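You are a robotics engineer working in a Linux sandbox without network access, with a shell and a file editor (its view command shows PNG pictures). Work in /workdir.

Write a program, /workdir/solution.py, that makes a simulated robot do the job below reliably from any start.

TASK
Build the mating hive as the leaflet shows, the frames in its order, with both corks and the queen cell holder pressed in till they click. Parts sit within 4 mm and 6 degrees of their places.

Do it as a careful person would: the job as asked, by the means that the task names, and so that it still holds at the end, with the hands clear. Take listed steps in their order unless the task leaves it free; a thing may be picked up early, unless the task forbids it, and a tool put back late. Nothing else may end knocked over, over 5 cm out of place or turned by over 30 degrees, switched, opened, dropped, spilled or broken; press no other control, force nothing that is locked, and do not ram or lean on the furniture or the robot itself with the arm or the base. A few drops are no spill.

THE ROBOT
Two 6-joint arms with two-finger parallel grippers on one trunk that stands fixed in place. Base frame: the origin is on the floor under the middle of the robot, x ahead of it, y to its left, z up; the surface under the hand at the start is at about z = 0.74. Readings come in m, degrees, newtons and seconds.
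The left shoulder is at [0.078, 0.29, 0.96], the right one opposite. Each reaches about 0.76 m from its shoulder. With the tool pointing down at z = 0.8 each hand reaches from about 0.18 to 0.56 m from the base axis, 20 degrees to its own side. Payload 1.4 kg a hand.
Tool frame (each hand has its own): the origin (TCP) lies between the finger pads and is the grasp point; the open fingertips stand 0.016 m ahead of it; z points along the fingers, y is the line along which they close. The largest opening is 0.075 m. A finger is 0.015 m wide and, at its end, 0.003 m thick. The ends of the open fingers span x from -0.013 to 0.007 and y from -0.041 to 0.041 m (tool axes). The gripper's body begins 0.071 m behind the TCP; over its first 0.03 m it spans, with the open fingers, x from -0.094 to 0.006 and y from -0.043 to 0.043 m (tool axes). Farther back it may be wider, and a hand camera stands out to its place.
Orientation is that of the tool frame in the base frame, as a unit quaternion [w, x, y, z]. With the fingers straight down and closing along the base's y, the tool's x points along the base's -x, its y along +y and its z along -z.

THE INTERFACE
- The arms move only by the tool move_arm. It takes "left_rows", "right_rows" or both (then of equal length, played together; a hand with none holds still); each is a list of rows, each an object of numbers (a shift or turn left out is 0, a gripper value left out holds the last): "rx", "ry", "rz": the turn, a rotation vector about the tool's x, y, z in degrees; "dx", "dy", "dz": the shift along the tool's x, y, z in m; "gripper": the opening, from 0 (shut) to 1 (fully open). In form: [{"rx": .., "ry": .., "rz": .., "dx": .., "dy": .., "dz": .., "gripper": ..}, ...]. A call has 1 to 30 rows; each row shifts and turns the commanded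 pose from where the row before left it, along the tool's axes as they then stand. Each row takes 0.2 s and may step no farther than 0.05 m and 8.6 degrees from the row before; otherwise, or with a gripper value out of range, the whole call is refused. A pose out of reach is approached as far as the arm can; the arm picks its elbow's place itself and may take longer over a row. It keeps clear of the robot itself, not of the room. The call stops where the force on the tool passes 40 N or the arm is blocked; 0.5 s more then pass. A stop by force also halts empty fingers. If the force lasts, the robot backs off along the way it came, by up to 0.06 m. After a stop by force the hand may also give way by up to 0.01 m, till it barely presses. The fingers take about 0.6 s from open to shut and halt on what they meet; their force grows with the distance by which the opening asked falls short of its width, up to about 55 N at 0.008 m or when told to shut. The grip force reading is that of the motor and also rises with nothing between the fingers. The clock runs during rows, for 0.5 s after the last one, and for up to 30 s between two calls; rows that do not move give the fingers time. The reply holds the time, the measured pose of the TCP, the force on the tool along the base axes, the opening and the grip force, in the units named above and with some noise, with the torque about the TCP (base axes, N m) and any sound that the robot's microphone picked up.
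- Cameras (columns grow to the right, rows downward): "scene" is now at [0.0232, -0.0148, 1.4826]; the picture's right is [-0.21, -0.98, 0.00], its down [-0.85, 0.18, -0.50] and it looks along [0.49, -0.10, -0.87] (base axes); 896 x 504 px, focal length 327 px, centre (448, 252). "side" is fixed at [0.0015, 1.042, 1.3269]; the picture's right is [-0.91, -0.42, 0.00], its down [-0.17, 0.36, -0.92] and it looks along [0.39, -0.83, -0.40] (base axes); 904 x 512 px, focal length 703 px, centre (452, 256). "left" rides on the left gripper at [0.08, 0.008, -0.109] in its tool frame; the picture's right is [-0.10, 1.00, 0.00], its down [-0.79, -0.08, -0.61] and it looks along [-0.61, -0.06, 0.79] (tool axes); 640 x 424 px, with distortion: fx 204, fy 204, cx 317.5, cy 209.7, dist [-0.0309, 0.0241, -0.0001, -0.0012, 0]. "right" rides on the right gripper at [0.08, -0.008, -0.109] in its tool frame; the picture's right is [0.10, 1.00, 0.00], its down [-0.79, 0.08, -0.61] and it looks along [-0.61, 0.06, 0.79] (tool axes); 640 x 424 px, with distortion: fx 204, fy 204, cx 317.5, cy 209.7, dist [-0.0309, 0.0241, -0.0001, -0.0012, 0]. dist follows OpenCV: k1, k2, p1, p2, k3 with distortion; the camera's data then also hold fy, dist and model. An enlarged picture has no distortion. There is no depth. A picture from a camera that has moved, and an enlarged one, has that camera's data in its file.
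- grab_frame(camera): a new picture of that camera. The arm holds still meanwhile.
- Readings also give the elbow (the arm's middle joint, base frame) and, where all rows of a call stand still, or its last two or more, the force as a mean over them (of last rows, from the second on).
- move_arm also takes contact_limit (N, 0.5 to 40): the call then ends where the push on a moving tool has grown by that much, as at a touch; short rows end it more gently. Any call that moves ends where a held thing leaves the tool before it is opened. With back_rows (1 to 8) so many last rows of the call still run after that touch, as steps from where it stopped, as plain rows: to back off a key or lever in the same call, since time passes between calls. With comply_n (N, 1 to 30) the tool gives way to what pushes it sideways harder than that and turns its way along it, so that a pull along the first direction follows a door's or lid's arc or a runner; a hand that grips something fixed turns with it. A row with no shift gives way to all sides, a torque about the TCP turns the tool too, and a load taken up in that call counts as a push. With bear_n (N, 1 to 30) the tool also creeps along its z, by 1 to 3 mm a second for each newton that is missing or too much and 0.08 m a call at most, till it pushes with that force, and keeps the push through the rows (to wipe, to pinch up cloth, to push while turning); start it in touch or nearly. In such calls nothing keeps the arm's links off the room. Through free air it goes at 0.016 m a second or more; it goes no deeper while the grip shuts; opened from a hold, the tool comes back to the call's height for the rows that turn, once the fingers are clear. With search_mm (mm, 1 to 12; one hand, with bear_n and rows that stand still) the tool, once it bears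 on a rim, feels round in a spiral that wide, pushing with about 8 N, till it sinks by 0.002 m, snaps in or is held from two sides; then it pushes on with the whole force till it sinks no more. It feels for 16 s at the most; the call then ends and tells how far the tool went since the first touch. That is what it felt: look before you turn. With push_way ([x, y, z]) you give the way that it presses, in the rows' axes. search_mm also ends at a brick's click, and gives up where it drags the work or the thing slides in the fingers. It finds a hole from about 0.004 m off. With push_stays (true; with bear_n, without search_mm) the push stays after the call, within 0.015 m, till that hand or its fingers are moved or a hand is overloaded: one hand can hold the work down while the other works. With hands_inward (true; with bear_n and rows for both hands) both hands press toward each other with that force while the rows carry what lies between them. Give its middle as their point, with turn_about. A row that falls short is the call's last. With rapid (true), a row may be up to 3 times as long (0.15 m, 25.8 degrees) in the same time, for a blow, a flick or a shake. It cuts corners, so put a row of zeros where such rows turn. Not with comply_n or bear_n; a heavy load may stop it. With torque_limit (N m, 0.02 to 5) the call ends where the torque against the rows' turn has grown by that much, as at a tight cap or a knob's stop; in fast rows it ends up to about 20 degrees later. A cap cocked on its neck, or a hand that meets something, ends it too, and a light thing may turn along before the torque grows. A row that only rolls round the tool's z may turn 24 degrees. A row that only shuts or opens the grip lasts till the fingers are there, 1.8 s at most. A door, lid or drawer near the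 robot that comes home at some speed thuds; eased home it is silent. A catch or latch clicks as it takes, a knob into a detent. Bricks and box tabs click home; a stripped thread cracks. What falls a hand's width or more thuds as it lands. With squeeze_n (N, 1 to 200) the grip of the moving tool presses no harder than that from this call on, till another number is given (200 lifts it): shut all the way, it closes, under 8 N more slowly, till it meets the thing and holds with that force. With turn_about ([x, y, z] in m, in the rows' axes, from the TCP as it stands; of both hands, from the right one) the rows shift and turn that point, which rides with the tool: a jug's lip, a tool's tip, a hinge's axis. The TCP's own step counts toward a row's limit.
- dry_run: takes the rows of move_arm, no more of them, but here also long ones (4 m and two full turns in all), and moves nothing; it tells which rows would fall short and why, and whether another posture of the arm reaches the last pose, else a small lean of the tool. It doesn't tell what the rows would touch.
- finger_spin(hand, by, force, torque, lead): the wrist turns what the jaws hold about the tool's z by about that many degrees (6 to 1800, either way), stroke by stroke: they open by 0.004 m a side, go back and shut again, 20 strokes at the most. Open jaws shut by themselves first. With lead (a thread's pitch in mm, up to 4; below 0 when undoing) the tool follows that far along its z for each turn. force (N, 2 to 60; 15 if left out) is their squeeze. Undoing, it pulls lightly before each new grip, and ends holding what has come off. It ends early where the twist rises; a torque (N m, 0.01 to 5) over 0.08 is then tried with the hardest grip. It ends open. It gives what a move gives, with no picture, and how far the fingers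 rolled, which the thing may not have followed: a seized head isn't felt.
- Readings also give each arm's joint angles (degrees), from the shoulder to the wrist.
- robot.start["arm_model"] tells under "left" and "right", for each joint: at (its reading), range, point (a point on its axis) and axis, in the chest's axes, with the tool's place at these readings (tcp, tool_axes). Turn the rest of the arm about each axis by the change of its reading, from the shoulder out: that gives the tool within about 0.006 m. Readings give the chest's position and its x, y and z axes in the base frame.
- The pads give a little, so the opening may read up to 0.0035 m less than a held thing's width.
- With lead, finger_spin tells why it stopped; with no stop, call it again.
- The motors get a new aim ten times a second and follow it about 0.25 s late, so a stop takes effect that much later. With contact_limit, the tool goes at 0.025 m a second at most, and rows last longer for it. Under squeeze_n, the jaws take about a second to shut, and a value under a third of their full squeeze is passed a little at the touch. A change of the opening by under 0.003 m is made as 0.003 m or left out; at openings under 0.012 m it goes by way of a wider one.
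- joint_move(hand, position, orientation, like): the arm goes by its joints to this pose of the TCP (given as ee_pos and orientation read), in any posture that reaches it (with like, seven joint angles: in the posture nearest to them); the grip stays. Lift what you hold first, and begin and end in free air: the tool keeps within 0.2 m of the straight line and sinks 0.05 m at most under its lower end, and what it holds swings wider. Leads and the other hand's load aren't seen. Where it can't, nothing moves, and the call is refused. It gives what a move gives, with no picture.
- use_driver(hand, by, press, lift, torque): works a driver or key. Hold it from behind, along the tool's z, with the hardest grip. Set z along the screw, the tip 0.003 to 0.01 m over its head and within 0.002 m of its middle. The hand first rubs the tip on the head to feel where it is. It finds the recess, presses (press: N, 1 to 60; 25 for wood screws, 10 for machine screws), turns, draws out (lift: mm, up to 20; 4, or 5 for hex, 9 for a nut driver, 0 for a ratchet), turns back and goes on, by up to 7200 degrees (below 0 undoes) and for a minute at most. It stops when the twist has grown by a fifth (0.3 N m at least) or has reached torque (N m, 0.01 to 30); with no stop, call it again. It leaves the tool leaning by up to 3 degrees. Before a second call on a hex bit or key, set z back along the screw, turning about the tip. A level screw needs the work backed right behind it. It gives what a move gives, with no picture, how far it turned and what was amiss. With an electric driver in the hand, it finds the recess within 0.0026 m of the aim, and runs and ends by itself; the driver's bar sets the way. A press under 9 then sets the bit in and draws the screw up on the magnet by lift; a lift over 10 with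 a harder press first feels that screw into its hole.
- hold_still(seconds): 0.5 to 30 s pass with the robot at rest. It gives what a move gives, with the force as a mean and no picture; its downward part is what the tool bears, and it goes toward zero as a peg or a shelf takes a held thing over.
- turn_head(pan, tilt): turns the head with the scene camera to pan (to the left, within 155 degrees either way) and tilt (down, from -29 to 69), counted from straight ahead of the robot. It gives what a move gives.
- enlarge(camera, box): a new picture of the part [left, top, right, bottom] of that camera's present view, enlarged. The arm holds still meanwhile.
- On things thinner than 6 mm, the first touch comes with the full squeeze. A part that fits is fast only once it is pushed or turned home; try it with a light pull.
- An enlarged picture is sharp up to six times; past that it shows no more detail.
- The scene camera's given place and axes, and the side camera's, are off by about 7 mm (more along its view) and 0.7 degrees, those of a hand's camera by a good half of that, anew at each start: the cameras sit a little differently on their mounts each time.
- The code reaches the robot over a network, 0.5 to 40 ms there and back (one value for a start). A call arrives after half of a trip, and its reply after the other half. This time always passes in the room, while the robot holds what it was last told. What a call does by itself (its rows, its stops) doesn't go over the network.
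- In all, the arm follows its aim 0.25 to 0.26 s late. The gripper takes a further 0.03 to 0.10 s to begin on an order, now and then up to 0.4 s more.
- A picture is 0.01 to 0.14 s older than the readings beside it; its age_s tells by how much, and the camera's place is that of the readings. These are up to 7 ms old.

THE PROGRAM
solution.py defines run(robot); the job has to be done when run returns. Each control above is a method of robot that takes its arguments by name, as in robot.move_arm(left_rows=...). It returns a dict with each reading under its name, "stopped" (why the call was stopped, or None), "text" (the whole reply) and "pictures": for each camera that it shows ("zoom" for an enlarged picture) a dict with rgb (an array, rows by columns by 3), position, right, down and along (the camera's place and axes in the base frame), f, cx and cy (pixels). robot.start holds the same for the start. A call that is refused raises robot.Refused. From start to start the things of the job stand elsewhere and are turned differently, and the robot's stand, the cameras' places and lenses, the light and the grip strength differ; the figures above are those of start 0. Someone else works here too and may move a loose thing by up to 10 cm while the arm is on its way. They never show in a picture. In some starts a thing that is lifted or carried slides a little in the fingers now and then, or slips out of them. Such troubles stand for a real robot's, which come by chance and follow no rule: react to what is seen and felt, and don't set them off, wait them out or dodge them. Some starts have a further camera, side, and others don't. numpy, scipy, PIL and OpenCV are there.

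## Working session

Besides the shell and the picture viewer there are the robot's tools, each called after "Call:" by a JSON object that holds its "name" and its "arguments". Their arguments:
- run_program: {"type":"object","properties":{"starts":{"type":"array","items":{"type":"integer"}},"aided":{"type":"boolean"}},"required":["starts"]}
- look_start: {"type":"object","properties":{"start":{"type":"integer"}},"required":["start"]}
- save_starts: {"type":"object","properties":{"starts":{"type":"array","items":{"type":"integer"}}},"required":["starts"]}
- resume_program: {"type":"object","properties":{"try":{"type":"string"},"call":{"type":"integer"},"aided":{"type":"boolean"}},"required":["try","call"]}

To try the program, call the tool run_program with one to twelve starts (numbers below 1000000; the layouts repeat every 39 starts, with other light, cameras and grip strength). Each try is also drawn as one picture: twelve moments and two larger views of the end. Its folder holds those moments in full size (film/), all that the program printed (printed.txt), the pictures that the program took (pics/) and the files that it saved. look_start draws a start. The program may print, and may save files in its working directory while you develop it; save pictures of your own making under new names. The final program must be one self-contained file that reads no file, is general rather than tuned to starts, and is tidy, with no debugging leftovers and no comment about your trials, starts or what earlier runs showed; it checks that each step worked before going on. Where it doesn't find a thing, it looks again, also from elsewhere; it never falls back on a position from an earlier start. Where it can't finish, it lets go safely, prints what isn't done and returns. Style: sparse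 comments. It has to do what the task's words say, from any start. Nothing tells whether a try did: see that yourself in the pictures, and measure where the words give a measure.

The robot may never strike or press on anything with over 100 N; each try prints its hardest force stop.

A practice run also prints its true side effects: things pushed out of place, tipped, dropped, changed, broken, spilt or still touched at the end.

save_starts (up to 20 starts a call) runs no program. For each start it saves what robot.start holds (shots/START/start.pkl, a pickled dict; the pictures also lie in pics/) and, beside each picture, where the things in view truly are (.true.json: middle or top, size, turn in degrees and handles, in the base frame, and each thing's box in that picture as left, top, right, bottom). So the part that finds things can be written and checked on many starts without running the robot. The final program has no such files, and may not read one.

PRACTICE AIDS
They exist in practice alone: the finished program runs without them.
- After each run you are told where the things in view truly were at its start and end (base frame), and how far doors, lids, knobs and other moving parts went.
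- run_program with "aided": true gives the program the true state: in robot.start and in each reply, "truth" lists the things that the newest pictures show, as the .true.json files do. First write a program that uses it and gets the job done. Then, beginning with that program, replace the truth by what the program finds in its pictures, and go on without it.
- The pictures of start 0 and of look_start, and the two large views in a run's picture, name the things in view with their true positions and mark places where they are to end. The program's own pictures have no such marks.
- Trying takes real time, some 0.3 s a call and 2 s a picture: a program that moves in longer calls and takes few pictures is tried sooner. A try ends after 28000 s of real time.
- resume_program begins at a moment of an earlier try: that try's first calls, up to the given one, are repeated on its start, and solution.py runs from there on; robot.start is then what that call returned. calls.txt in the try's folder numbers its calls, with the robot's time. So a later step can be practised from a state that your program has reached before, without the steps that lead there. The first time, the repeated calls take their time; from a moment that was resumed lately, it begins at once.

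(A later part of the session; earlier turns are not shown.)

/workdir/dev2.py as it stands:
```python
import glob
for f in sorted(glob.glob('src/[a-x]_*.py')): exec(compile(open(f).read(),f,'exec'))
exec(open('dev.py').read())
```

```bash
cd /workdir; cat src/k_build.py
```

```text
# ---------------------------------------------------------------- getting at things

class Fetcher(Handler):
    def planner(self, part, place, step=None):
        room = self.world.room([part], step) if step else self.room([part])
        return Planner(self.arms, room, part.name, alike(part.name, place), way_in(part.name), self.world.top())

    def outlook(self, spots, weight):
        """The arm and pose from which the hand's camera sees the most of some weighted spots, and those that it sees."""
        room, options = self.room(), []
        for arm in self.arms:
            aims = spots[RNG.choice(len(spots), 600, p=weight / weight.sum())]
            Ts = np.array([tool_pose(aim, RNG.normal(0, 0.35, 3) - Z, RNG.normal(0, 1, 3)) @ at(-50, 0, -RNG.uniform(90, 230)) for aim in aims])
            q, spare = arm.solve(Ts)
            Ts, q = Ts[spare > 5], q[spare > 5]
            for T in Ts[room.clear(arm, q, arm.width, 3)][:80]:
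                eye = eyes_of(T[None])[0]
                x, y, z = ((spots - eye) @ T[:3, :3]).T
                seen = (-0.5 * z < x) & (x < 0.2 * z) & (np.abs(y) < 0.6 * z) & (z < 0.42) & (eye[2] - spots[:, 2] > 0.7 * z)
                seen[seen] = room.shows(eye, spots[seen])
                options.append((weight @ seen, arm, T, seen))
        if not any(o[0] for o in options):
            raise Snag('no place to look from')
        return max(options, key=lambda o: o[0])[1:]

    def scan(self, names):
        """Looks from close by for parts that are missing or doubtful."""
        world = self.world
        doubtful = [t for t in world.known() if t.name in names and not t.sure and t.base is None]
        world.things = [t for t in world.things if t not in doubtful]
        spots, weight = world.nooks(np.array(self.robot.start['pictures']['scene']['position']))
        for thing in doubtful:
            weight += 50 * np.exp(-np.sum((spots - thing.centre)[:, :2] ** 2, 1) / 0.03 ** 2)
        for _ in range(10):
            if not set(names) & set(world.missing()):
                return
            arm, T, seen = self.outlook(spots, weight)
            self.park(arm.other)
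            self.reach(arm, T)
            self.look(arm, np.vstack([spots[seen], spots[seen] + 0.03 * Z, arm.T[:3, 3]]))
            world.search(arm.view, arm.body(), fallen=True, least=0.65)
            weight[seen] *= 0.02

    def fetch(self, part, plan):
        """Takes a part in whatever way it can be had and sets it down where there is room."""
        arm = plan.chain
        self.park(arm.other)
        if not self.sight(arm, part, plan.hold):
            return
        G = self.close_on(arm, part, plan.hold)
        self.tried[part.name] += 1
        square = any(abs(arm.width / MM + 0.8 - width) < 1.5 for _, _, width, _, _ in SPOTS[part.name])
        if arm.width < 1.5 * MM or not square and self.tried[part.name] % 3:
            raise Snag('the fingers have no sound hold of the %s' % part.name)
        arm.load, arm.G, arm.hold = part, G, Holds(G, arm.width, max(plan.hold.opening, arm.width + 0.01), 0)
        arm.source, arm.clicked, part.sure = (None, part.T), False, False
        arm.glide(shifted(arm.T, 0.03 * Z))
        self.reach(arm, shifted(plan.S, 0.03 * Z) @ G)
        self.look(arm, carry(arm.T, [(0.06, 0.12, 0.06), (0.06, -0.12, 0.06), (0, 0, 0)]))
        self.lower(arm, shifted(plan.S, 0.002 * Z))
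        self.scan([part.name])

    def shove(self, thing, hardship, gain):
        """Drags or pushes a thing over the table, if that makes it less hard to deal with."""
        plan = Slider(self.arms, self.world, thing).best(hardship, gain)
        if not np.isfinite(plan.cost):
            return False
        arm, hold, first = plan.chain, plan.hold, thing.T
        self.park(arm.other)
        if not self.sight(arm, thing, hold):
            return True
        if plan.kind == 'drag':
            self.close_on(arm, thing, hold)
            end = shifted(plan.end, 3 * MM * Z)
            arm.glide(shifted(arm.T, 3 * MM * Z))
            arm.glide(end, 0.005)
            arm.glide(shifted(end, ((end - arm.T)[:3, 3] * (0.8, 0.8, 0)).clip(-0.01, 0.01)), 0.004)
            arm.glide(shifted(arm.T, -2 * MM * Z))
            arm.grip(hold.width + 2 * MM, hold.opening)
        else:
            back = -0.01 * unit((plan.end - first @ hold.A)[:3, 3])
            self.reach(arm, shifted(thing.T @ hold.A, back + 0.02 * Z))
            self.see_part(arm, thing, 0.3)
            arm.glide(shifted(thing.T @ hold.A, back))
            arm.glide(thing.T @ inv(first) @ plan.end, 0.004)
            arm.glide(shifted(arm.T, back + 0.01 * Z))
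        self.world.move(thing, plan.S)
        arm.back_off()
        self.world.review(self.overview())
        return True

    def free(self, part, place, step=None):
        """Does something to make a part easier to take. Tells whether there was anything to do."""
        planner = self.planner(part, place)
        if part.name in SMALL:
            plan = planner.aside(planner.picks(part.T, [0.03 * Z], rough_grips(part.name)), part.T, self.planner(part, place, step))
            if np.isfinite(plan.cost):
                self.fetch(part, plan)
                return True
        return part.base is None and (self.shove(part, planner.hardship, 1) or step is None and self.make_room(part, place))

    def shift(self, thing, hardship, gain):
        """Moves a thing so that it is less hard to deal with, but never far from where it stood."""
        def bounded(S):
            return hardship(S) + [1000 * (shift > 0.046 or angle > 20) for shift, angle in (gap(T, thing.stood) for T in S)]

        return self.shove(thing, bounded, gain)

    def shift_to(self, thing, site):
        ends = 0.14 * np.array([X, -X])
        return self.shift(thing, lambda S: np.linalg.norm(placed(S, ends) - carry(site, ends), axis=(1, 2)) / MM, 12)

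    def make_room(self, part, place):
        """Moves a thing a little that stands too close to a part."""
        world, options = self.world, []
        for thing in world.known([part]):
            if thing.name in HANDLES and np.linalg.norm(carry(thing.T, outline(thing.name)) - part.centre, axis=1).min() < 0.1:
                now, slider = thing.T, Slider(self.arms, world, thing)
                for angle in range(0, 360, 45):
                    site = shifted(thing.stood, 0.041 * turn(Z, angle)[:3, 0])
                    world.move(thing, site)
                    count = sum(map(len, self.planner(part, place).picks(part.T, [], rough_grips(part.name)).values()))
                    world.move(thing, now)
                    options += [(slider.risk(site[None])[0] / 3 - np.log(count), thing, site)] if count else []
        return any(self.shift_to(thing, site) for _, thing, site in sorted(options, key=lambda o: o[0])[:3])

    def easy(self, part, place):
        planner = self.planner(part, place, part.name)
        picks = planner.picks(part.T, way_out(part))
        return sum(np.sum(h.cost < 4) for h in picks.values()) > 3 and np.isfinite(planner.plan(picks).cost)

    def sort_out(self, up_to=1.0):
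        """Moves the small parts that won't be easy to take when their turn comes. Returns those that stay hard."""
        stuck = []
        for name, local in {name: local for name, local in STEPS if name in SMALL}.items():
            place = self.world.place(local)
            for _ in range(4):
                hard = [t for t in self.world.known() if t.name == name and t.centre[0] < up_to and not self.easy(t, place)]
                self.tried['sort', name] += bool(hard)
                if self.tried['sort', name] > 7 or not any(self.free(part, place, name) for part in hard):
                    stuck += hard
                    break
        return stuck

    def prepare(self):
        """Sees to it that the parts and their places can be got at, before the walls stand in the way."""
        world, x = self.world, self.world['hive'].stood[0, 3]
        self.scan(list(DEPTH))
        if x > 0.552 or any(t.centre[0] > x for t in self.sort_out()):
            world.site = shifted(world['hive'].stood, -0.042 * X)
            self.sort_out(x)
            for _ in range(4):
                if not self.shift_to(world['hive'], world.site):
                    break
            world.site = None
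            self.sort_out()


# ---------------------------------------------------------------- the work

class Builder(Fetcher):
    def begin(self):
        world = self.world
        for arm in self.arms:
            arm.glide(shifted(arm.T, Z * max(0, 1.0 - arm.T[2, 3])))
        for pan, tilt in ((-8, 57), (-16, 53), (2, 53)):
            view = self.overview(pan, tilt)
            world.survey(view)
            if all(world[name] for name in ('hive', 'stand', 'rack', 'roof', 'crown board')):
                break
        if not world['hive']:
            raise Snag('the hive is not to be seen')
        world.search(view)
        for arm in self.arms:
            self.calibrate(arm)

    def advance(self, part, parent, local):
        """Brings a part to its place, or some way towards it."""
        planner, seen = self.planner(part, parent.T @ local), parent.T
        arm = next((a for a in self.arms if a.load is part), None)
        there = part.base is self.world['hive'] and np.linalg.norm((part.T - parent.T @ local)[:2, 3]) < 4 * MM
        if there and part.name in PRESSED and part.T[2, 2] > 0.98:
            return self.press(part, parent.T @ local)
        plan = planner.plan(planner.picks(part.T, way_out(part)) if arm is None else {arm: arm.hold[None]})
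        if arm is None and part.name not in SMALL and plan.cost > 14:
            plan = cheapest([plan, planner.plan(planner.picks(part.T, way_out(part), rough_grips(part.name)))])
        if not np.isfinite(plan.cost):
            if arm is not None:
                return self.put_aside(arm)
            if any(planner.ends().values()):
                done = self.free(part, parent.T @ local)
            else:
                done = self.shift(self.world['hive'], lambda S: planner.hardship(S @ inv(self.world['hive'].T) @ parent.T @ local), 1)
            if not done:
                raise Snag('no way to get at the %s' % part.name)
            return
        if arm is None:
            arm = plan.chain
            self.park(arm.other)
            if not self.sight(arm, part, plan.hold):
                return
            part.home = there and any(np.abs(part.off(T)).max() < 2.5 for T in alike(part.name, parent.T @ local))
            if part.home:
                return
            self.pick(arm, part, plan.hold)
        while plan.kind == 'hand over':
            self.hand_over(arm, plan)
            arm, plan = plan.taker, plan.then
        if plan.kind == 'place':
            self.insert(arm, parent, inv(seen) @ plan.S)
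        else:
            self.set_down(arm, plan.S)

    def put_aside(self, arm):
        part = arm.load
        planner = self.planner(part, part.T)
        poses = [group[0].T for group in rests(part.name, True)]
        for T in poses + [part.T] if part.sure else [part.T] + poses:
            plan = planner.aside({arm: arm.hold[None]}, T, planner)
            if np.isfinite(plan.cost):
                self.reach(arm, shifted(plan.S, 0.03 * Z) @ arm.G)
                return self.lower(arm, plan.S)
        raise Snag('no room to put the %s down' % part.name)

    def withdraw(self, arm):
        """Draws a hand, with what it holds, out from between the things."""
        part = arm.load
        if part is not None and (arm.lost or arm.width < arm.hold.width - 5 * MM):
            arm.load, part.sure, (part.base, part.T) = None, False, arm.source
        elif part is not None and part.name in PRESSED and arm.clicked:
            (part.base, part.T), part.home = arm.source, True
            return self.let_go(arm)
        if arm.load is None and np.abs(arm.q - PARKED).max() > 5:
            arm.grip(max(arm.width, arm.opening))
            arm.back_off()
        elif arm.load is not None:
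            lifts = [shifted(arm.T, Z * h * MM) for h in range(0, 140, 10)]
            q, spare = arm.solve(lifts)
            done = self.room().clear(arm, q, arm.width, 1, arm.carried()) | (np.r_[spare[1:], -9] < -2)
            if done.argmax():
                arm.glide(lifts[done.argmax()], 0.005)

    def recover(self):
        """Clears the hands away and takes stock."""
        for arm in sorted(self.arms, key=lambda a: a.load is not None):
            self.withdraw(arm)
            self.park(arm)
        holder = next((a for a in self.arms if a.load), None)
        if holder and not holder.load.sure:
            self.put_aside(holder)
        elif holder:
            if self.see_load(holder, None, self.world['hive']):
                return
            self.go(holder, PARKED)
        self.world.review(self.overview())

    def persist(self, action, *args):
        reason = None
        for _ in range(8):
            try:
                if reason:
                    self.recover()
                return action(*args)
            except (Snag, self.robot.Refused) as snag:
                reason = snag
        raise Snag(reason)

    def step(self, name, local):
        world, hive = self.world, self.world['hive']
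        parent, spot = world[PARENT.get(name, 'hive')], carry(hive.T @ local, 0 * Z)
        if parent is not hive:
            local = inv(dict(STEPS)[parent.name]) @ local
            if parent.name == 'crown board' and parent.T[:3, 0] @ hive.T[:3, 0] < 0:
                local = turn(Z, 180) @ local
        for _ in range(12):
            if not any(a.load for a in self.arms) and not any(t.name == name and not t.home and (t.sure or t.base) for t in world.known()):
                self.scan([name])
            parts = [a.load for a in self.arms if a.load] or [t for t in world.known() if t.name == name and not t.home]
            if not parts:
                raise Snag('the %s is not to be seen' % name)
            part = min(parts, key=lambda t: np.linalg.norm(t.centre - spot) + (t.base is not hive and not t.sure))
            self.advance(part, parent, local)
            if part.home:
                return
        raise Snag('the %s does not come within reach' % name)

    def finish(self):
        """Lets go of what is still held and takes the hands away."""
        for arm in sorted(self.arms, key=lambda a: a.load is not None):
            with contextlib.suppress(Snag, self.robot.Refused):
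                if arm.load is not None:
                    self.withdraw(arm)
                if arm.load is not None:
                    self.put_aside(arm)
                self.park(arm)

    def build(self):
        left = list(STEPS)
        try:
            self.begin()
            with contextlib.suppress(Snag):
                self.persist(self.prepare)
            while left:
                self.persist(self.step, *left[0])
                left.pop(0)
        except (Snag, self.robot.Refused) as snag:
            print('Stopped: %s. Not in place: %s.' % (snag, ', '.join(name for name, _ in left)))
        self.finish()


def run(robot):
    Builder(robot).build()
```

```bash
cd /workdir; cat src/a_kin.py src/d_see.py
```

```text
"""Builds the mating hive: finds the parts by fitting their shapes to the pictures and sets them in by sight and feel."""
import collections
import contextlib
import functools
import itertools

import cv2
import numpy as np
from scipy import ndimage
from scipy.optimize import linear_sum_assignment
from scipy.spatial import ConvexHull
from scipy.spatial.transform import Rotation

MM = 1e-3
X, Y, Z = np.eye(3)
HANDS = ('left', 'right')
SIDE = {'left': 1.0, 'right': -1.0}
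RNG = np.random.default_rng(0)


# ---------------------------------------------------------------- poses

def unit(v):
    v = np.asarray(v, float)
    return v / max(np.linalg.norm(v), 1e-12)


def rot(vec):
    return cv2.Rodrigues(np.asarray(vec, float).reshape(3, 1))[0]


def rotvec(R):
    return Rotation.from_matrix(R[:3, :3]).as_rotvec()


def pose(p=(0, 0, 0), R=None):
    T = np.eye(4)
    T[:3, 3] = p
    if R is not None:
        T[:3, :3] = R[:3, :3]
    return T


def at(x=0.0, y=0.0, z=0.0):
    """A shift given in millimetres."""
    return pose((x * MM, y * MM, z * MM))


def turn(axis, degrees):
    return pose(R=rot(unit(axis) * np.radians(degrees)))


def inv(T):
    return pose(-T[:3, :3].T @ T[:3, 3], T[:3, :3].T)


def carry(T, pts):
    return np.asarray(pts) @ T[:3, :3].T + T[:3, 3]


def shifted(T, d):
    return pose(T[:3, 3] + d, T)


def yaw_of(T):
    return np.degrees(np.arctan2(T[1, 0], T[0, 0]))


def gap(A, B):
    """Distance (m) and angle (degrees) between two poses."""
    c = (np.sum(A[:3, :3] * B[:3, :3]) - 1) / 2
    return np.linalg.norm(A[:3, 3] - B[:3, 3]), np.degrees(np.arccos(np.clip(c, -1, 1)))


def blend(A, B, s):
    return pose(A[:3, 3] * (1 - s) + B[:3, 3] * s, A[:3, :3] @ rot(s * rotvec(inv(A) @ B)))


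def tool_pose(p, z, y):
    z = unit(z)
    y = unit(y - z * np.dot(y, z))
    return pose(p, np.column_stack([np.cross(y, z), y, z]))


# ---------------------------------------------------------------- arms

UPPER, FORE, BEND, LINK = 0.264, 0.25224, np.radians(13.76), 0.074
WRIST = np.array([0.044, 0.0, 0.1663])
SHOULDER_Z = 0.96
Q_LOW = np.array([-148.0, -88, 2, -88, 2, -118])
Q_HIGH = np.array([173.0, 118, 175, 88, 178, 118])


def arm_base(hand):
    return np.array([0.06, 0.3 * SIDE[hand], SHOULDER_Z])


def arm_chain(hand, q):
    """Tool poses and the joints' points and axes for joint angles q (n by 6, degrees)."""
    a = np.radians(np.atleast_2d(q))
    m = SIDE[hand]
    az = -m * a[:, 0]
    e = np.stack([np.cos(az), np.sin(az), 0 * az], 1)
    s = np.stack([-np.sin(az), np.cos(az), 0 * az], 1)

    def lean(t):
        return e * np.sin(t)[:, None] + Z * np.cos(t)[:, None]

    shoulder = arm_base(hand) + 0.02 * e
    elbow = shoulder + UPPER * lean(a[:, 1])
    pitch = elbow + FORE * lean(a[:, 1] + a[:, 2] - BEND)
    link = lean(a[:, 1] + a[:, 2] + a[:, 3])
    wrist = pitch + LINK * link
    swing = (m * (a[:, 4] - np.pi / 2))[:, None]
    z = link * np.cos(swing) + s * np.sin(swing)
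    y0 = s * np.cos(swing) - link * np.sin(swing)
    x0 = np.cross(y0, z)
    roll = (-m * a[:, 5])[:, None]
    x = x0 * np.cos(roll) + y0 * np.sin(roll)
    T = np.tile(np.eye(4), (len(a), 1, 1))
    T[:, :3, 0], T[:, :3, 1], T[:, :3, 2] = x, np.cross(z, x), z
    T[:, :3, 3] = wrist + T[:, :3, :3] @ WRIST
    points = np.stack([arm_base(hand) + 0 * e, shoulder, elbow, pitch, wrist, wrist], 1)
    axes = np.stack([-m * Z + 0 * e, s, s, s, -m * x0, -m * z], 1)
    return T, points, axes


def arm_solve(hand, T):
    """Joint angles for tool poses T (n by 4 by 4), and the reach that is left (mm)."""
    T = np.asarray(T).reshape(-1, 4, 4)
    m = SIDE[hand]
    w = T[:, :3, 3] - T[:, :3, :3] @ WRIST - arm_base(hand)
    az = np.arctan2(w[:, 1], w[:, 0])
    e = np.stack([np.cos(az), np.sin(az), 0 * az], 1)
    s = np.stack([-np.sin(az), np.cos(az), 0 * az], 1)
    z = T[:, :3, 2]
    swing = np.arcsin(np.clip(np.sum(z * s, 1), -1, 1))
    total = np.arctan2(np.sum(z * e, 1), z[:, 2]) % (2 * np.pi)
    link = e * np.sin(total)[:, None] + Z * np.cos(total)[:, None]
    r = np.hypot(w[:, 0], w[:, 1]) - 0.02 - LINK * np.sin(total)
    h = w[:, 2] - LINK * np.cos(total)
    span = np.hypot(r, h)
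    bend = np.arccos(np.clip((span ** 2 - UPPER ** 2 - FORE ** 2) / (2 * UPPER * FORE), -1, 1))
    q2 = np.arctan2(r, h) - np.arctan2(FORE * np.sin(bend), UPPER + FORE * np.cos(bend))
    y0 = s * np.cos(swing)[:, None] - link * np.sin(swing)[:, None]
    x = T[:, :3, 0]
    roll = np.arctan2(np.sum(x * y0, 1), np.sum(x * np.cross(y0, z), 1))
    q = np.degrees(np.stack([-m * az, q2, bend + BEND, total - q2 - bend - BEND, m * swing + np.pi / 2, -m * roll], 1))
    return q, (UPPER + FORE - span) / MM


class Chain:
    """An arm's kinematics, with what pictures have shown of its errors: joint offsets, joint play, a shift and a drift."""

    SPREAD = np.repeat([2.2, 0.4, 0.008, 0.0015], [6, 6, 3, 3])
    FADES = np.repeat([False, True, False, True], [6, 6, 3, 3])

    def __init__(self, hand):
        self.hand = hand
        self.error, self.doubt = np.zeros(18), np.diag(self.SPREAD ** 2)

    @property
    def offset(self):
        return self.error[:6] + self.error[6:12]

    @property
    def shift(self):
        return self.error[12:15] + self.error[15:]

    def forward(self, q):
        """True tool poses and joint points for joint readings."""
        T, points, _ = arm_chain(self.hand, q + self.offset)
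        T[:, :3, 3] += self.shift
        return T, points + self.shift

    def solve(self, T):
        """Joint readings for true tool poses, and the room left to the limits (below 0: out of reach)."""
        q, spare = arm_solve(self.hand, pose(-self.shift) @ np.asarray(T))
        q = q - self.offset
        bend = np.radians(q[:, 2]) - BEND
        stretch = np.sign(bend) * (1 - np.cos(bend / 2)) * (UPPER + FORE) / MM
        return q, np.min([np.minimum(q - Q_LOW, Q_HIGH - q).min(1), spare + 2, stretch], 0)

    def effect(self, q):
        """How the errors shift and turn the tool."""
        T, points, axes = [a[0] for a in arm_chain(self.hand, q + self.offset)]
        J = np.radians(np.hstack([np.cross(axes, T[:3, 3] - points), axes]).T)
        return np.hstack([J, J, np.eye(6, 3), np.eye(6, 3)])

    def travel(self, degrees):
        keep = np.where(self.FADES, np.exp(-degrees / 60), 1)
        self.error = keep * self.error
        self.doubt = self.doubt * np.outer(keep, keep) + np.diag(self.SPREAD ** 2 * (1 - keep ** 2 + 0.04 * self.FADES))

    def ways(self, q):
        H = self.effect(q)
        return np.linalg.cholesky(H @ self.doubt @ H.T)

    def learn(self, q, T, doubt):
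        """Takes in that the tool is truly at T, give or take doubt."""
        H = self.effect(q)
        K = self.doubt @ H.T @ np.linalg.inv(H @ self.doubt @ H.T)
        for _ in range(3):
            now = self.forward(q)[0][0]
            self.error = self.error + K @ np.r_[T[:3, 3] - now[:3, 3], rotvec(T @ inv(now))]
        self.doubt = self.doubt - K @ H @ self.doubt + K @ doubt @ K.T


# ---------------------------------------------------------------- pictures

TABLE_Z = 0.74
BANDS = (7, 11, 17)
TONE = np.array([[0.25, 0.25, 0.25], [1.0, -1.0, 0.0], [0.4, 0.4, -0.8]], np.float32)


def tone(rgb):
    """Brightness and two colour axes, on a log scale."""
    return np.log(np.asarray(rgb, np.float32) + 25) @ TONE.T


class View:
    """A picture without distortion and the pose of its camera (x right, y down, z along)."""

    def __init__(self, pic):
        self.f, self.c = float(pic['f']), np.array([pic['cx'], pic['cy']], float) - 0.5
        self.rgb = np.ascontiguousarray(pic['rgb'], np.uint8)
        if pic.get('dist') is not None:
            K = np.array([[self.f, 0, self.c[0]], [0, self.f, self.c[1]], [0, 0, 1]])
            self.rgb = cv2.undistort(self.rgb, K, np.array(pic['dist'], float))
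        self.size = np.array(self.rgb.shape[1::-1])
        self.told = tool_pose(pic['position'], pic['along'], np.array(pic['down'], float))
        self.T, self.close = self.told, bool(self.told[2, 3] < 1.3)
        self.soft = cv2.GaussianBlur(self.rgb.astype(np.float32), (0, 0), 0.8)

    def pixels(self, local):
        return local[..., :2] / np.maximum(local[..., 2:], 1e-3) * self.f + self.c

    def project(self, pts):
        return self.pixels(carry(inv(self.T), pts))

    def rays(self, uv):
        uv = np.asarray(uv, float)
        return np.concatenate([(uv - self.c) / self.f, np.ones(uv.shape[:-1] + (1,))], -1)

    def on_level(self, uv, z):
        d = self.rays(uv) @ self.T[:3, :3].T
        return self.T[:3, 3] + d * ((z - self.T[2, 3]) / d[..., 2:])

    def inside(self, uv, rim=3):
        return np.all((uv >= rim) & (uv <= self.size - 1 - rim), -1)

    def cast(self, uv, things):
        """What the rays through these pixels meet first: depth, index of the thing, index of the paint, expected tone."""
        rays = self.rays(uv)
        depth, who = np.full(len(uv), np.inf), np.full(len(uv), -1)
        paint, up = np.zeros(len(uv), int), np.ones(len(uv))
        for k, thing in enumerate(things):
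            M = inv(self.T) @ thing.T
            shape = thing.shape
            local = carry(M, shape.corners)
            px = self.pixels(local)
            low, high = np.minimum.reduceat(px, shape.first[:-1]), np.maximum.reduceat(px, shape.first[:-1])
            ahead = np.maximum.reduceat(local[:, 2], shape.first[:-1]) > 0.01
            some = np.flatnonzero(np.all((uv >= px.min(0)) & (uv <= px.max(0)), 1))
            if not len(some):
                continue
            u, v = uv[some].T
            eye, dirs = inv(M)[:3, 3], rays[some] @ M[:3, :3]
            for j in np.flatnonzero(ahead & np.all((high >= 0) & (low <= self.size), 1)):
                pick = np.flatnonzero((u >= low[j, 0]) & (u <= high[j, 0]) & (v >= low[j, 1]) & (v <= high[j, 1]))
                if not len(pick):
                    continue
                solid = shape.solids[j]
                slope = dirs[pick] @ solid.planes[:, :3].T
                t = -(solid.planes[:, :3] @ eye + solid.planes[:, 3]) / np.where(slope == 0, 1e-12, slope)
                enter = np.where(slope < 0, t, -np.inf)
                face, near = enter.argmax(1), enter.max(1)
                hit = (near < np.where(slope >= 0, t, np.inf).min(1)) & (near > 0) & (near < depth[some[pick]])
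                i = some[pick[hit]]
                depth[i], who[i], paint[i] = near[hit], k, solid.paint
                up[i] = solid.planes[face[hit], :3] @ thing.T[2, :3]
        up = np.clip(up, -0.3, 1)[:, None]
        return depth, who, paint, TONES[paint, 0] * up + TONES[paint, 1] * (1 - up)


class Edges:
    """The visible edge points of some things in a view, and how well the picture fits them at each offset."""

    def __init__(self, view, things, hiders, reach, most):
        self.view = view
        rows = []
        for k, thing in enumerate(things):
            s, M = thing.shape, inv(view.T) @ thing.T
            sight = inv(M)[:3, 3] - s.pts
            f1, f2 = np.sum(sight * s.n1, 1) > 0, np.sum(sight * s.n2, 1) > 0
            local = carry(M, s.pts)
            uv = view.pixels(local)
            along = view.pixels(local + 0.1 * MM * s.dirs @ M[:3, :3].T) - uv
            pace = np.linalg.norm(along, axis=1) * 10 + 1e-9
            i = np.flatnonzero(np.where(s.smooth, f1 != f2, f1 | f2) & (local[:, 2] > 0.02) & view.inside(uv, 4)
                               & (s.rank < pace / 2.5))
            rank = s.rank[i] / pace[i]
            i = i[np.argsort(rank)[:most]]
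            rows.append((np.full(len(i), k), i, local[i], uv[i], along[i] * 10 / pace[i, None]))
        who, index, local, uv, along = [np.concatenate(c) for c in zip(*rows)]
        normal = along[:, ::-1] * [-1, 1]
        n = len(uv)
        self.uv = uv
        if not n:
            return
        probes = np.vstack([uv] + [uv + s * d * normal for d in (1.6,) + BANDS * view.close for s in (-1, 1)])
        depth, hit, _, colour = view.cast(probes, list(things) + list(hiders))
        depth, hit, colour = depth.reshape(-1, n), hit.reshape(-1, n), colour.reshape(-1, n, 3)
        step = colour[2] - colour[1]
        size = np.linalg.norm(step, axis=1)
        jump = np.abs(np.minimum(depth[1], 9) - np.minimum(depth[2], 9)) > 0.008
        clear = (depth[0] > local[:, 2] - 0.6 * MM) & np.all((depth[1:3] > local[:, 2] - 0.01) | (hit[1:3] == who), 0)
        same = (hit[3:].reshape(-1, 2, n) == hit[1:3]) & (hit[1:3] >= 0) & (np.abs(colour[3:].reshape(-1, 2, n, 3) - colour[1:3]).max(-1) < 0.01)
        ahead = view.rays(uv) @ view.T[2, :3] < -0.1
        blind = view.close & np.any(hit[1:3] < 0, 0) & ~(ahead & np.all(np.abs(view.on_level(uv, TABLE_Z)[:, :2] - (0.45, -0.2)) < (0.3, 0.6), 1))
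        keep = clear & ((size > 0.06) | jump) & (carry(view.T, local)[:, 2] > TABLE_Z - 0.02)
        self.who, self.index, self.local = who[keep], index[keep], local[keep]
        self.uv, self.normal, self.along = uv[keep], normal[keep], along[keep]
        self.step, self.flat = (step * ~blind[:, None])[keep], np.cumprod(same, 0).sum(0)[:, keep]
        self.trust = np.clip(size / 0.25 + 0.6 * jump * view.close, 0.3, 1)[keep]
        self.reach = int(reach)
        if len(self.uv):
            self.measure()

    def measure(self):
        t = np.arange(-self.reach - 3, self.reach + 4, dtype=np.float32)
        line = (self.uv[:, None] + t[:, None] * self.normal[:, None]).astype(np.float32)
        strip = 0
        for s in (-1.5, 0, 1.5):
            m = line + (s * self.along[:, None]).astype(np.float32)
            strip = strip + cv2.remap(self.view.soft, m[..., 0], m[..., 1], cv2.INTER_LINEAR, borderMode=cv2.BORDER_REPLICATE) / 3
        shade = tone(strip)
        self.slope = np.linalg.norm(strip[:, 4:-2] - strip[:, 2:-4], axis=2)
        step = shade[:, 5:-1] - shade[:, 1:-5]
        size = np.linalg.norm(step, axis=2)
        want = self.step[:, None] + X * np.clip(step[..., :1] - self.step[:, None, :1], -0.25, 0.25) * self.view.close
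        agree = np.sum(step * want, 2) / (size * np.linalg.norm(want, axis=2) + 1e-6)
        want = np.linalg.norm(self.step, axis=1)[:, None]
        agree = np.where(want > 0.06, 0.08 + 0.92 * np.clip(agree + 0.1, 0, 1) ** 2, 0.7)
        peak = self.slope >= ndimage.maximum_filter1d(self.slope, 3, axis=1)
        peak[:, [0, -1]] = False
        half = 0.03 + 0.25 * want
        clutter = np.zeros(self.slope.shape, np.float32)
        for k, band in enumerate(BANDS):
            for s, flat in zip((-1, 1), self.flat):
                kernel = (s * np.arange(-band, band + 1) > 3) & (np.abs(np.arange(-band, band + 1)) < band - 1)
                clutter = np.maximum(clutter, cv2.dilate(self.slope, kernel[None].astype(np.uint8)) * (flat == k + 1)[:, None])
        self.score = peak * agree * size ** 2 / (size ** 2 + half ** 2) * self.slope / (self.slope + 5) / (1 + (clutter / (0.6 * self.slope + 6)) ** 2)

    def pull(self):
        """How far each point moves across its edge (pixels) per metre that it shifts in the room."""
        z = self.local[:, 2:]
        g = np.hstack([self.normal, -np.sum(self.normal * self.local[:, :2], 1, keepdims=True) / z]) * self.view.f / z
        return g @ self.view.T[:3, :3].T

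    def match(self, offset, width):
        """The best edge near the given offsets: its offset and score."""
        t = np.arange(-self.reach, self.reach + 1)
        rows = np.arange(len(offset))
        k = np.clip((self.score / (1 + ((t - offset[:, None]) / width) ** 2)).argmax(1), 1, len(t) - 2)
        a, b, c = [self.slope[rows, k + d] for d in (-1, 0, 1)]
        return t[k] + np.clip((a - c) / np.minimum(2 * (a - 2 * b + c), -1e-6), -0.6, 0.6), self.score[rows, k]


def leeway(mm, degrees, axes=None):
    """The ways (shift, turn) in which a pose may be off, as columns of one standard deviation."""
    R = np.eye(3) if axes is None else axes[:3, :3]
    sigma = np.r_[np.broadcast_to(mm, 3) * MM, np.radians(np.broadcast_to(degrees, 3))]
    return (np.kron(np.eye(2), R) * sigma)[:, sigma > 0]


def motion(twist, pivot):
    R = rot(twist[3:])
    return pose(pivot + twist[:3] - R @ pivot, R)


class Unknown:
    """Things, or cameras, that are off by one common rigid motion about a pivot."""

    def __init__(self, members, pivot, ways):
        self.members, self.pivot, self.ways = list(members), np.array(pivot, float), ways
        self.start = [m.T for m in members]
        self.x, self.doubt = np.zeros(ways.shape[1]), ways @ ways.T

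    def leave(self, member):
        kept = [(m, T) for m, T in zip(self.members, self.start) if m is not member]
        self.members, self.start = [m for m, _ in kept], [T for _, T in kept]

    def set(self, x):
        self.x = x
        M = motion(self.ways @ x, self.pivot)
        for m, T in zip(self.members, self.start):
            m.T = M @ T

    def effect(self, edges, things):
        g, pts = edges.pull(), carry(edges.view.T, edges.local)
        J = np.hstack([g, np.cross(pts - self.pivot - self.ways[:3] @ self.x, g)]) @ self.ways
        if edges.view in self.members:
            return -J
        return J * np.isin(edges.who, [k for k, t in enumerate(things) if t in self.members])[:, None]


def hunt(sets, J, x, rng):
    """A wide search for the unknowns, on the edge scores at hand."""
    reach = max(e.reach for e in sets)
    score = np.vstack([np.pad(e.score * e.trust[:, None], ((0, 0), (reach - e.reach,) * 2)) for e in sets]).astype(np.float32)
    rows = np.arange(len(score))[:, None] * (2 * reach + 1)
    strength, basis = np.linalg.eigh(J.T @ J / len(J))
    strength = np.sqrt(np.maximum(strength, 1e-9))
    tries = rng.standard_normal((len(x), 1500)) * rng.uniform(0.2, 1.4, 1500) - x[:, None]
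    tries[:, 0] = 0
    width = max(1.5, reach / 5)
    while True:
        wide = cv2.GaussianBlur(cv2.dilate(score, np.ones((1, 2 * int(width / 2) + 1))), (0, 1), width / 2)
        wide -= 0.7 * wide.mean(1, keepdims=True)
        wide[:, [0, -1]] = 0
        k = np.clip(J.astype(np.float32) @ tries.astype(np.float32) + (reach + 0.5), 0, 2 * reach).astype(np.int32)
        worth = wide.ravel()[k + rows].sum(0) / (len(J) + 25) - 0.002 * np.sum((tries + x[:, None]) ** 2, 0)
        best = tries[:, np.argsort(-worth)[:24]]
        if width < 1.2:
            return best[:, 0]
        spread = np.minimum(0.45 * width / strength, 0.5)[:, None]
        tries = np.tile(best, 25) + basis @ (spread * rng.standard_normal((len(x), 600)) * rng.uniform(0.2, 1, 600))
        tries[:, :24] = best
        width *= 0.75


def merit_of(shares):
    shares = np.array(list(shares.values())).reshape(-1, 2)
    return shares[:, 0] @ shares[:, 1] / (shares[:, 1].sum() + 8)


def fit(views, things, hiders, unknowns, most=500, wide=True, tries=1):
    """Moves the unknowns till the things' edges lie on the pictures' edges. Returns each thing's share of matched edge."""
    results, start = [], [u.x for u in unknowns]
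    for seed in range(tries):
        for u, x in zip(unknowns, start):
            u.set(x)
        shares = descend(views, things, hiders, unknowns, most, wide and seed != 1, np.random.default_rng(seed))
        results.append((merit_of(shares) - 0.004 * sum(u.x @ u.x for u in unknowns), shares, [(u.x, u.doubt) for u in unknowns]))
        if results[-1][0] > 0.75:
            break
    _, shares, states = max(results, key=lambda r: r[0])
    for u, (x, u.doubt) in zip(unknowns, states):
        u.set(x)
    return shares


def descend(views, things, hiders, unknowns, most, wide, rng):
    cuts = np.cumsum([len(u.x) for u in unknowns])[:-1]
    share = {t: (0.0, 0) for t in things}
    for stage in range(0 if wide else 1, 3 if things else 0):
        sets = [Edges(v, things, hiders, 6, most // 2 if stage == 0 else most) for v in views]
        sets = [e for e in sets if len(e.uv) > 4]
        if not sets:
            break
        Js = [np.hstack([u.effect(e, things) for u in unknowns]) for e in sets]
        J, x = np.vstack(Js), np.concatenate([u.x for u in unknowns])
        dx = np.zeros(len(x))
        if stage == 0:
            for e, Je in zip(sets, Js):
                e.reach = int(np.clip(2.5 * np.percentile(np.linalg.norm(Je, axis=1), 85), 6, 90))
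                e.measure()
            dx = hunt(sets, J, x, rng)
        trust = np.concatenate([e.trust for e in sets])
        for width in (2.5, 1.8, 1.2, 1.0, 1.0):
            found, score = np.hstack([e.match(Je @ dx, 1.5 * width) for e, Je in zip(sets, Js)])
            miss = found - J @ dx
            w = 0.6 * trust * score / (1 + (miss / width) ** 2) ** 2
            H = (J.T * w) @ J + np.eye(len(x))
            dx = dx + np.linalg.solve(H, J.T @ (w * miss) - x - dx)
        spread = np.linalg.inv(H)
        for u, i in zip(unknowns, np.split(np.arange(len(x)), cuts)):
            u.set((x + dx)[i])
            u.doubt = u.ways @ spread[np.ix_(i, i)] @ u.ways.T
        who = np.concatenate([e.who for e in sets])
        good = np.minimum(score / 0.4, 1) * (np.abs(found - J @ dx) < 1.6)
        share = {t: (np.sum((good * trust)[who == k]) / (np.sum(trust[who == k]) + 1e-6), int(np.sum(who == k)))
                 for k, t in enumerate(things)}
    return share


def mosaic(pics):
    """One picture made of enlarged tiles of the same camera."""
    f = pics[0]['f']
    boxes = np.array([np.array([-p['cx'], -p['cy'], p['rgb'].shape[1] - p['cx'], p['rgb'].shape[0] - p['cy']]) * f / p['f'] for p in pics])
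    low, high = np.ceil(boxes[:, :2].min(0)), np.floor(boxes[:, 2:].max(0))
    size = tuple(int(v) for v in high - low)
    rgb = np.zeros(size[::-1] + (3,), np.uint8)
    for p, box in zip(pics, boxes):
        k = f / p['f']
        M = np.column_stack([k * np.eye(2), box[:2] - low + (k - 1) / 2])
        cv2.warpAffine(p['rgb'], M, size, rgb, cv2.INTER_CUBIC, cv2.BORDER_TRANSPARENT)
    return View({**pics[0], 'rgb': rgb, 'cx': -low[0], 'cy': -low[1]})
```

```bash
cd /workdir; cat z_debug.py lg.sh t_look.py; ls runs/015_start14 | head -30; cat runs/015_start14/calls.txt | sed -n 165,180p | cut -c1-250
```

```text
# ======== dev only
import pickle, time, os, sys, traceback
from PIL import Image
np.set_printoptions(precision=1, suppress=True, linewidth=200)
LOG = open('log.txt', 'w'); T00 = time.time()
class Spy:
    def __init__(s, robot): s.r = robot; s.n = 0; s.start = robot.start; s.Refused = robot.Refused; s.last = robot.start
    def __getattr__(s, k):
        def f(**kw):
            if time.time() - T00 > CAP: raise TimeoutError
            s.n += 1
            try: r = getattr(s.r, k)(**kw)
            except s.Refused as e: log('SNAG REFUSED', k, str(e)[:200]); raise
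            if 'clock' in r and k not in ('enlarge', 'grab_frame'): s.last = r
            if r.get('truth'): s.truth = r['truth']
            if r.get('stopped'): log('STOPPED', r['stopped'])
            t = r.get('text', '')
            if 'bear_n' in kw: log('BEAR', {k: v for k, v in kw.items() if 'rows' not in k}, [ln[:400] for ln in t.split('\n') if not ln.startswith(('left_', 'right_', 'chest', 'head', 'clock'))])
            else:
                for ln in t.split('\n'):
                    if any(w in ln.lower() for w in ('sound', 'click', 'thud', 'heard', 'short', 'crack')): log('TEXT', ln[:200])
            return r
        return f
def log(*a): print('%4d' % SPY.n, *a, file=LOG, flush=True)
def draw(v, things, hiders=(), most=1500):
    im = v.rgb.copy()
    e = Edges(v, things, hiders, 4, most)
    if len(e.uv):
        f, s = e.match(np.zeros(len(e.uv)), 2)
        for (u, w), ok in zip(np.round(e.uv).astype(int), (np.abs(f) < 1.6) & (s > 0.15)):
            im[w:w + 2, u:u + 2] = (0, 255, 255) if ok else (255, 0, 255)
    return im
def d6(A, B):
    D = inv(A) @ B
    return np.r_[D[:3, 3] * 1e3, np.degrees(rotvec(D))]
def w6(A, B): return np.r_[(B - A)[:3, 3] * 1e3, np.degrees(rotvec(B @ inv(A)))]
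def wrap(cls, name, before=None, after=None):
    f = getattr(cls, name)
    def g(*a, **k):
        try: c = before(*a, **k) if before else None
        except Exception as e: log('DEBUGERR', name, repr(e)); c = None
        r = f(*a, **k)
        try:
            if after: after(c, r, *a, **k)
        except Exception as e: log('DEBUGERR', name, repr(e))
        return r
    setattr(cls, name, g)
def _pic(c, r, arm, *a, **k): arm.lastview = r
wrap(Arm, 'picture', after=_pic)
def _b(b, arm, pts, target=None, *a, **k): return arm.T, arm.G, target and target.T, time.process_time(), state(b), (arm.hand, pts, target and b.world.things.index(target), a, k)
def _a(c, r, b, arm, pts, target=None, *a, **k):
    sh = r; held = r.get(arm.load, (0, 0))
    s = 'look %s f%d arm%s m%.2f' % (arm.hand[0], arm.lastview.f, w6(c[0], arm.T), merit_of(sh) if sh else -1)
    if target is not None: s += ' | %s %.2f/%d %s' % (target.name, *sh.get(target, (0, 0)), w6(c[2], target.T))
    if arm.load is not None: s += ' | held %.2f/%d %s' % (*held, d6(c[1], arm.G))
    bad = ['%s %.2f/%d' % (t.name, *v) for t, v in sh.items() if v[0] < 0.3 and v[1] >= 40 and t is not target and t is not arm.load]
    log(s, *(['BAD'] + bad if bad else []), '%.1fs' % (time.process_time() - c[3]))
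    Image.fromarray(draw(arm.lastview, [t for t in b.world.known() if t.name != 'leaflet'], gripper(arm.T, arm.width) + gripper(arm.other.T, arm.other.width))).save('o%04d.jpg' % SPY.n, quality=80)
    pickle.dump(dict(st=c[4], args=c[5], after=state(b), pic={**arm.lastview.pic, 'rgb': cv2.imencode('.png', arm.lastview.rgb)[1]}), open('l%04d.pkl' % SPY.n, 'wb'))
wrap(Builder, 'look', _b, _a)
wrap(View, '__init__', after=lambda c, r, v, pic: setattr(v, 'pic', {k: pic[k] for k in ('f', 'cx', 'cy', 'position', 'along', 'down')}))
def _g(c, r, arm, T, *a, **k): log('  glide', arm.hand[0], 'err', w6(T, arm.T), 'F', arm.force)
wrap(Arm, 'glide', after=_g)
wrap(Arm, 'grip', after=lambda c, r, arm, *w: log('  grip', arm.hand[0], np.array(w) * 1e3, '->%.1f' % (arm.width * 1e3)))
wrap(Builder, 'go', lambda *a: time.process_time(), lambda c, r, b, arm, q, *a: log('  go', arm.hand[0], q.round(0), 'qerr', arm.q - q, '%.1fs' % (time.process_time() - c)))
wrap(Arm, 'bear', lambda arm, *a, **k: arm.T, lambda c, r, arm, *a, **k: log('  bear moved', w6(c, arm.T), 'F', arm.force, 'tool z', arm.T[:3, 2], 'w %.1f' % (arm.width * 1e3)))
def note(name):
    wrap(Builder, name, lambda b, *a: log('NOTE', name, *[getattr(x, 'name', getattr(x, 'hand', '')) for x in a], *[x.centre * 1e3 for x in a if isinstance(x, Thing)], *[x for x in a if isinstance(x, list) and len(x) < 3]))
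for _n in ('fetch', 'shove', 'scan', 'press', 'put_aside', 'hand_over', 'set_down', 'finish', 'prepare'): note(_n)
wrap(Slider, 'best', after=lambda c, p, sl, *a: log('NOTE slide', p.kind, p.cost, p.chain and p.chain.hand, p.S is not None and w6(sl.thing.T, p.S)))
def _cf(b, arm, part, place): log('  before confirm', w6(place(), part.T)); return place
wrap(Builder, 'confirm', _cf)
def _se(c, r, w, view, *a, **k):
    log('NOTE search', [(t.name, t.centre * 1e3, t.T[2, :3], t.sure) for t in w.things if t not in c], 'missing', w.missing())
    Image.fromarray(draw(view, w.known(), most=400)).save('s%04d.jpg' % SPY.n, quality=85)
wrap(World, 'search', lambda w, *a, **k: list(w.things), _se)
def _p(c, p, pl, starts):
    if np.isfinite(p.cost):
        G = p.hold.G; log('PLAN', pl.name, p.chain.hand, p.kind, '%.1f' % p.cost, carry(G, [0, 0, .008]) * 1e3, 'xyz'[np.abs(G[:3, 1]).argmax()], 'z', G[:3, 2], 'S', p.S[:3, 3] * 1e3, '%.1fs' % (time.process_time() - c))
    else: log('PLAN', pl.name, 'NONE', [len(h) for h in starts.values()])
wrap(Planner, 'plan', lambda *a: time.process_time(), _p)
wrap(Builder, 'insert', after=lambda c, r, b, arm, *a: log('INSERTED', 'clicked' * arm.clicked))
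wrap(Arm, 'find_fingers', lambda arm: arm.eye, lambda c, r, arm: log('fingers', r, d6(c, arm.eye)))
def _rv(c, r, w, view):
    log('REVIEW missing', w.missing(), [(t.name, t.centre * 1e3) for t in w.known() if t not in c or gap(c[t], t.T)[0] > 0.002])
    Image.fromarray(draw(view, w.known(), most=400)).save('r%04d.jpg' % SPY.n, quality=85)
wrap(World, 'review', lambda w, v: {t: t.T for t in w.known()}, _rv)
wrap(Builder, 'recover', lambda b: log('RECOVER'))
def _sn(s, *a):
    Exception.__init__(s, *a); log('SNAG', *a, [f.name for f in traceback.extract_stack() if f.name not in ('g', '_sn', 'persist')][-5:])
Snag.__init__ = _sn
def state(b):
    w = b.world; idx = {id(t): i for i, t in enumerate(w.things)}
    return pickle.dumps(dict(things=[{**{k: v for k, v in t.__dict__.items() if k not in ('shape', 'base')}, 'base': idx.get(id(t.base))} for t in w.things],
              platform=w.platform.T, world={k: v for k, v in w.__dict__.items() if k not in ('things', 'platform')}, builder={k: v for k, v in b.__dict__.items() if k not in ('robot', 'world', 'arms', 'tried')},
              arms=[{**{k: v for k, v in a.__dict__.items() if k not in ('robot', 'other', 'load', 'lastview', 'view', 'hold', 'source')}, 'load': idx.get(id(a.load)), 'hold': a.hold.__dict__ if a.load else None} for a in b.arms]))
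def save(b, tag):
    pickle.dump(dict(st=state(b), lens={h: {**b.robot.start['pictures'][h]} for h in HANDS}, n=SPY.n, tag=tag), open('ck_%s.pkl' % tag, 'wb'))
def restore(b, st):
    st = pickle.loads(st); w = b.world; w.things = []
    for d in st['things']:
        t = Thing(d['name'], SHAPES[d['name']]); t.__dict__.update(d); w.things.append(t)
    for t in w.things: t.base = None if t.base is None else w.things[t.base]
    w.platform.T = st.get('platform', np.eye(4)); w.__dict__.update(st['world']); b.__dict__.update(st['builder'])
    for a, d in zip(b.arms, st['arms']):
        a.__dict__.update(d)
        if a.load is not None: a.load = w.things[a.load]; a.hold = Holds(**a.hold)
def load(robot, st):
    robot.start = {**robot.start, 'pictures': st['lens']}
    b = Builder(robot); restore(b, st['st'])
    for a in b.arms: a.note(robot.start)
    return b
def run(robot):
    global SPY
    skip = SKIP + PER.get(tuple(robot.start['left_ee_pos']), [])
    SPY = robot = Spy(robot)
    try:
        if CKPT:
            st = pickle.loads(CKPT); SPY.n = st['n']; b = load(robot, st); first = int(st['tag'])
        else:
            b = Builder(robot); b.begin(); first = -1; log('platform', w6(np.eye(4), b.world.platform.T), [a.shift * 1e3 for a in b.arms])
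        if first < 0:
            save(b, '-1')
            try: b.persist(b.prepare)
            except Snag as e: log('SKIPPED prepare', e)
        for k, (name, local) in enumerate(STEPS):
            if k < first or k > LAST or k in skip: continue
            save(b, '%02d' % k); log('STEP', k, name, 'real %.0fs clock %.0f' % (time.time() - T00, SPY.last['clock']))
            try: b.persist(b.step, name, local)
            except Snag as e:
                if any(a.load for a in b.arms) or 'wall' in name or 'crown' in name: raise
                log('SKIPPED', name, e); print('SKIPPED', name)
        save(b, '%02d' % (LAST + 1))
    except Exception as e:
        log('FAILED', traceback.format_exc()[-900:]); save(b, 'fail'); print('FAILED', repr(e)[:200])
    if time.time() - T00 < CAP: b.finish()
    log('END real %.0fs' % (time.time() - T00), [(t.name, t.centre * 1e3) for t in b.world.known() if t.name in ('hive', 'roof')])
#!/bin/bash
# lg.sh run [from to] : summary, or details between call numbers
if [ -z "$2" ]; then grep -E 'STEP|SNAG|DEBUGERR|REVIEW|INSERTED|STOPPED|TEXT|SKIPPED|END|NOTE|BEAR|FAILED|Error' runs/$1/log.txt | sed -E 's/np.float64//g; s/([0-9]\.[0-9]{4})[0-9]+/\1/g; s/array//g' | cut -c1-${W:-170}
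else awk -v a=$2 -v b=$3 '$1>=a && $1<=b' runs/$1/log.txt | sed -E 's/ +/ /g; s/\[ /[/g; s/ \]/]/g; s/-0\. /0 /g; s/-0\.\]/0]/g; s/\. / /g; s/ [0-9.]+s$//' | cut -c1-${W:-170}; fi
exec(open('dev2.py').read())
zs=open('z_debug.py').read()
exec(zs[zs.index('def d6'):zs.index('def wrap')]);exec(zs[zs.index('def restore'):zs.index('def load(')])
class R:
    start=pickle.load(open('shots/3/start.pkl','rb'))
def getlook(path,after=False):
    d=pickle.load(open(path,'rb'));b=Builder(R);restore(b,d['after' if after else 'st'])
    pic={**d['pic'],'rgb':cv2.imdecode(d['pic']['rgb'],1)}
    arm=b.arms[HANDS.index(d['args'][0])];v=View(pic);v.T=arm.T@arm.eye
    return b,arm,v,d
def L(run,n,after=True): return getlook('runs/%s/l%04d.pkl'%(run,n),after)
def crop(rgb,x,y,w,h,k=4): return cv2.resize(rgb[y:y+h,x:x+w],None,fx=k,fy=k,interpolation=cv2.INTER_CUBIC)
calls.txt
ck_-1.pkl
ck_00.pkl
ck_01.pkl
ck_02.pkl
ck_03.pkl
ck_04.pkl
ck_05.pkl
ck_06.pkl
ck_07.pkl
ck_08.pkl
ck_09.pkl
ck_10.pkl
ck_100.pkl
ck_11.pkl
ck_12.pkl
ck_13.pkl
ck_14.pkl
ck_15.pkl
ck_16.pkl
ck_17.pkl
ck_18.pkl
film
film.png
l0018.pkl
l0020.pkl
l0022.pkl
l0029.pkl
l0031.pkl
l0033.pkl
165 376.9 s move_arm
166 377.0 s enlarge
167 378.6 s move_arm
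168 378.7 s enlarge
169 381.2 s move_arm
170 383.0 s move_arm
171 383.0 s enlarge
172 388.3 s move_arm
173 388.4 s enlarge
174 393.5 s move_arm
175 393.6 s enlarge
176 399.3 s move_arm
177 400.9 s move_arm
178 400.9 s enlarge
179 408.9 s move_arm
180 408.9 s enlarge
```

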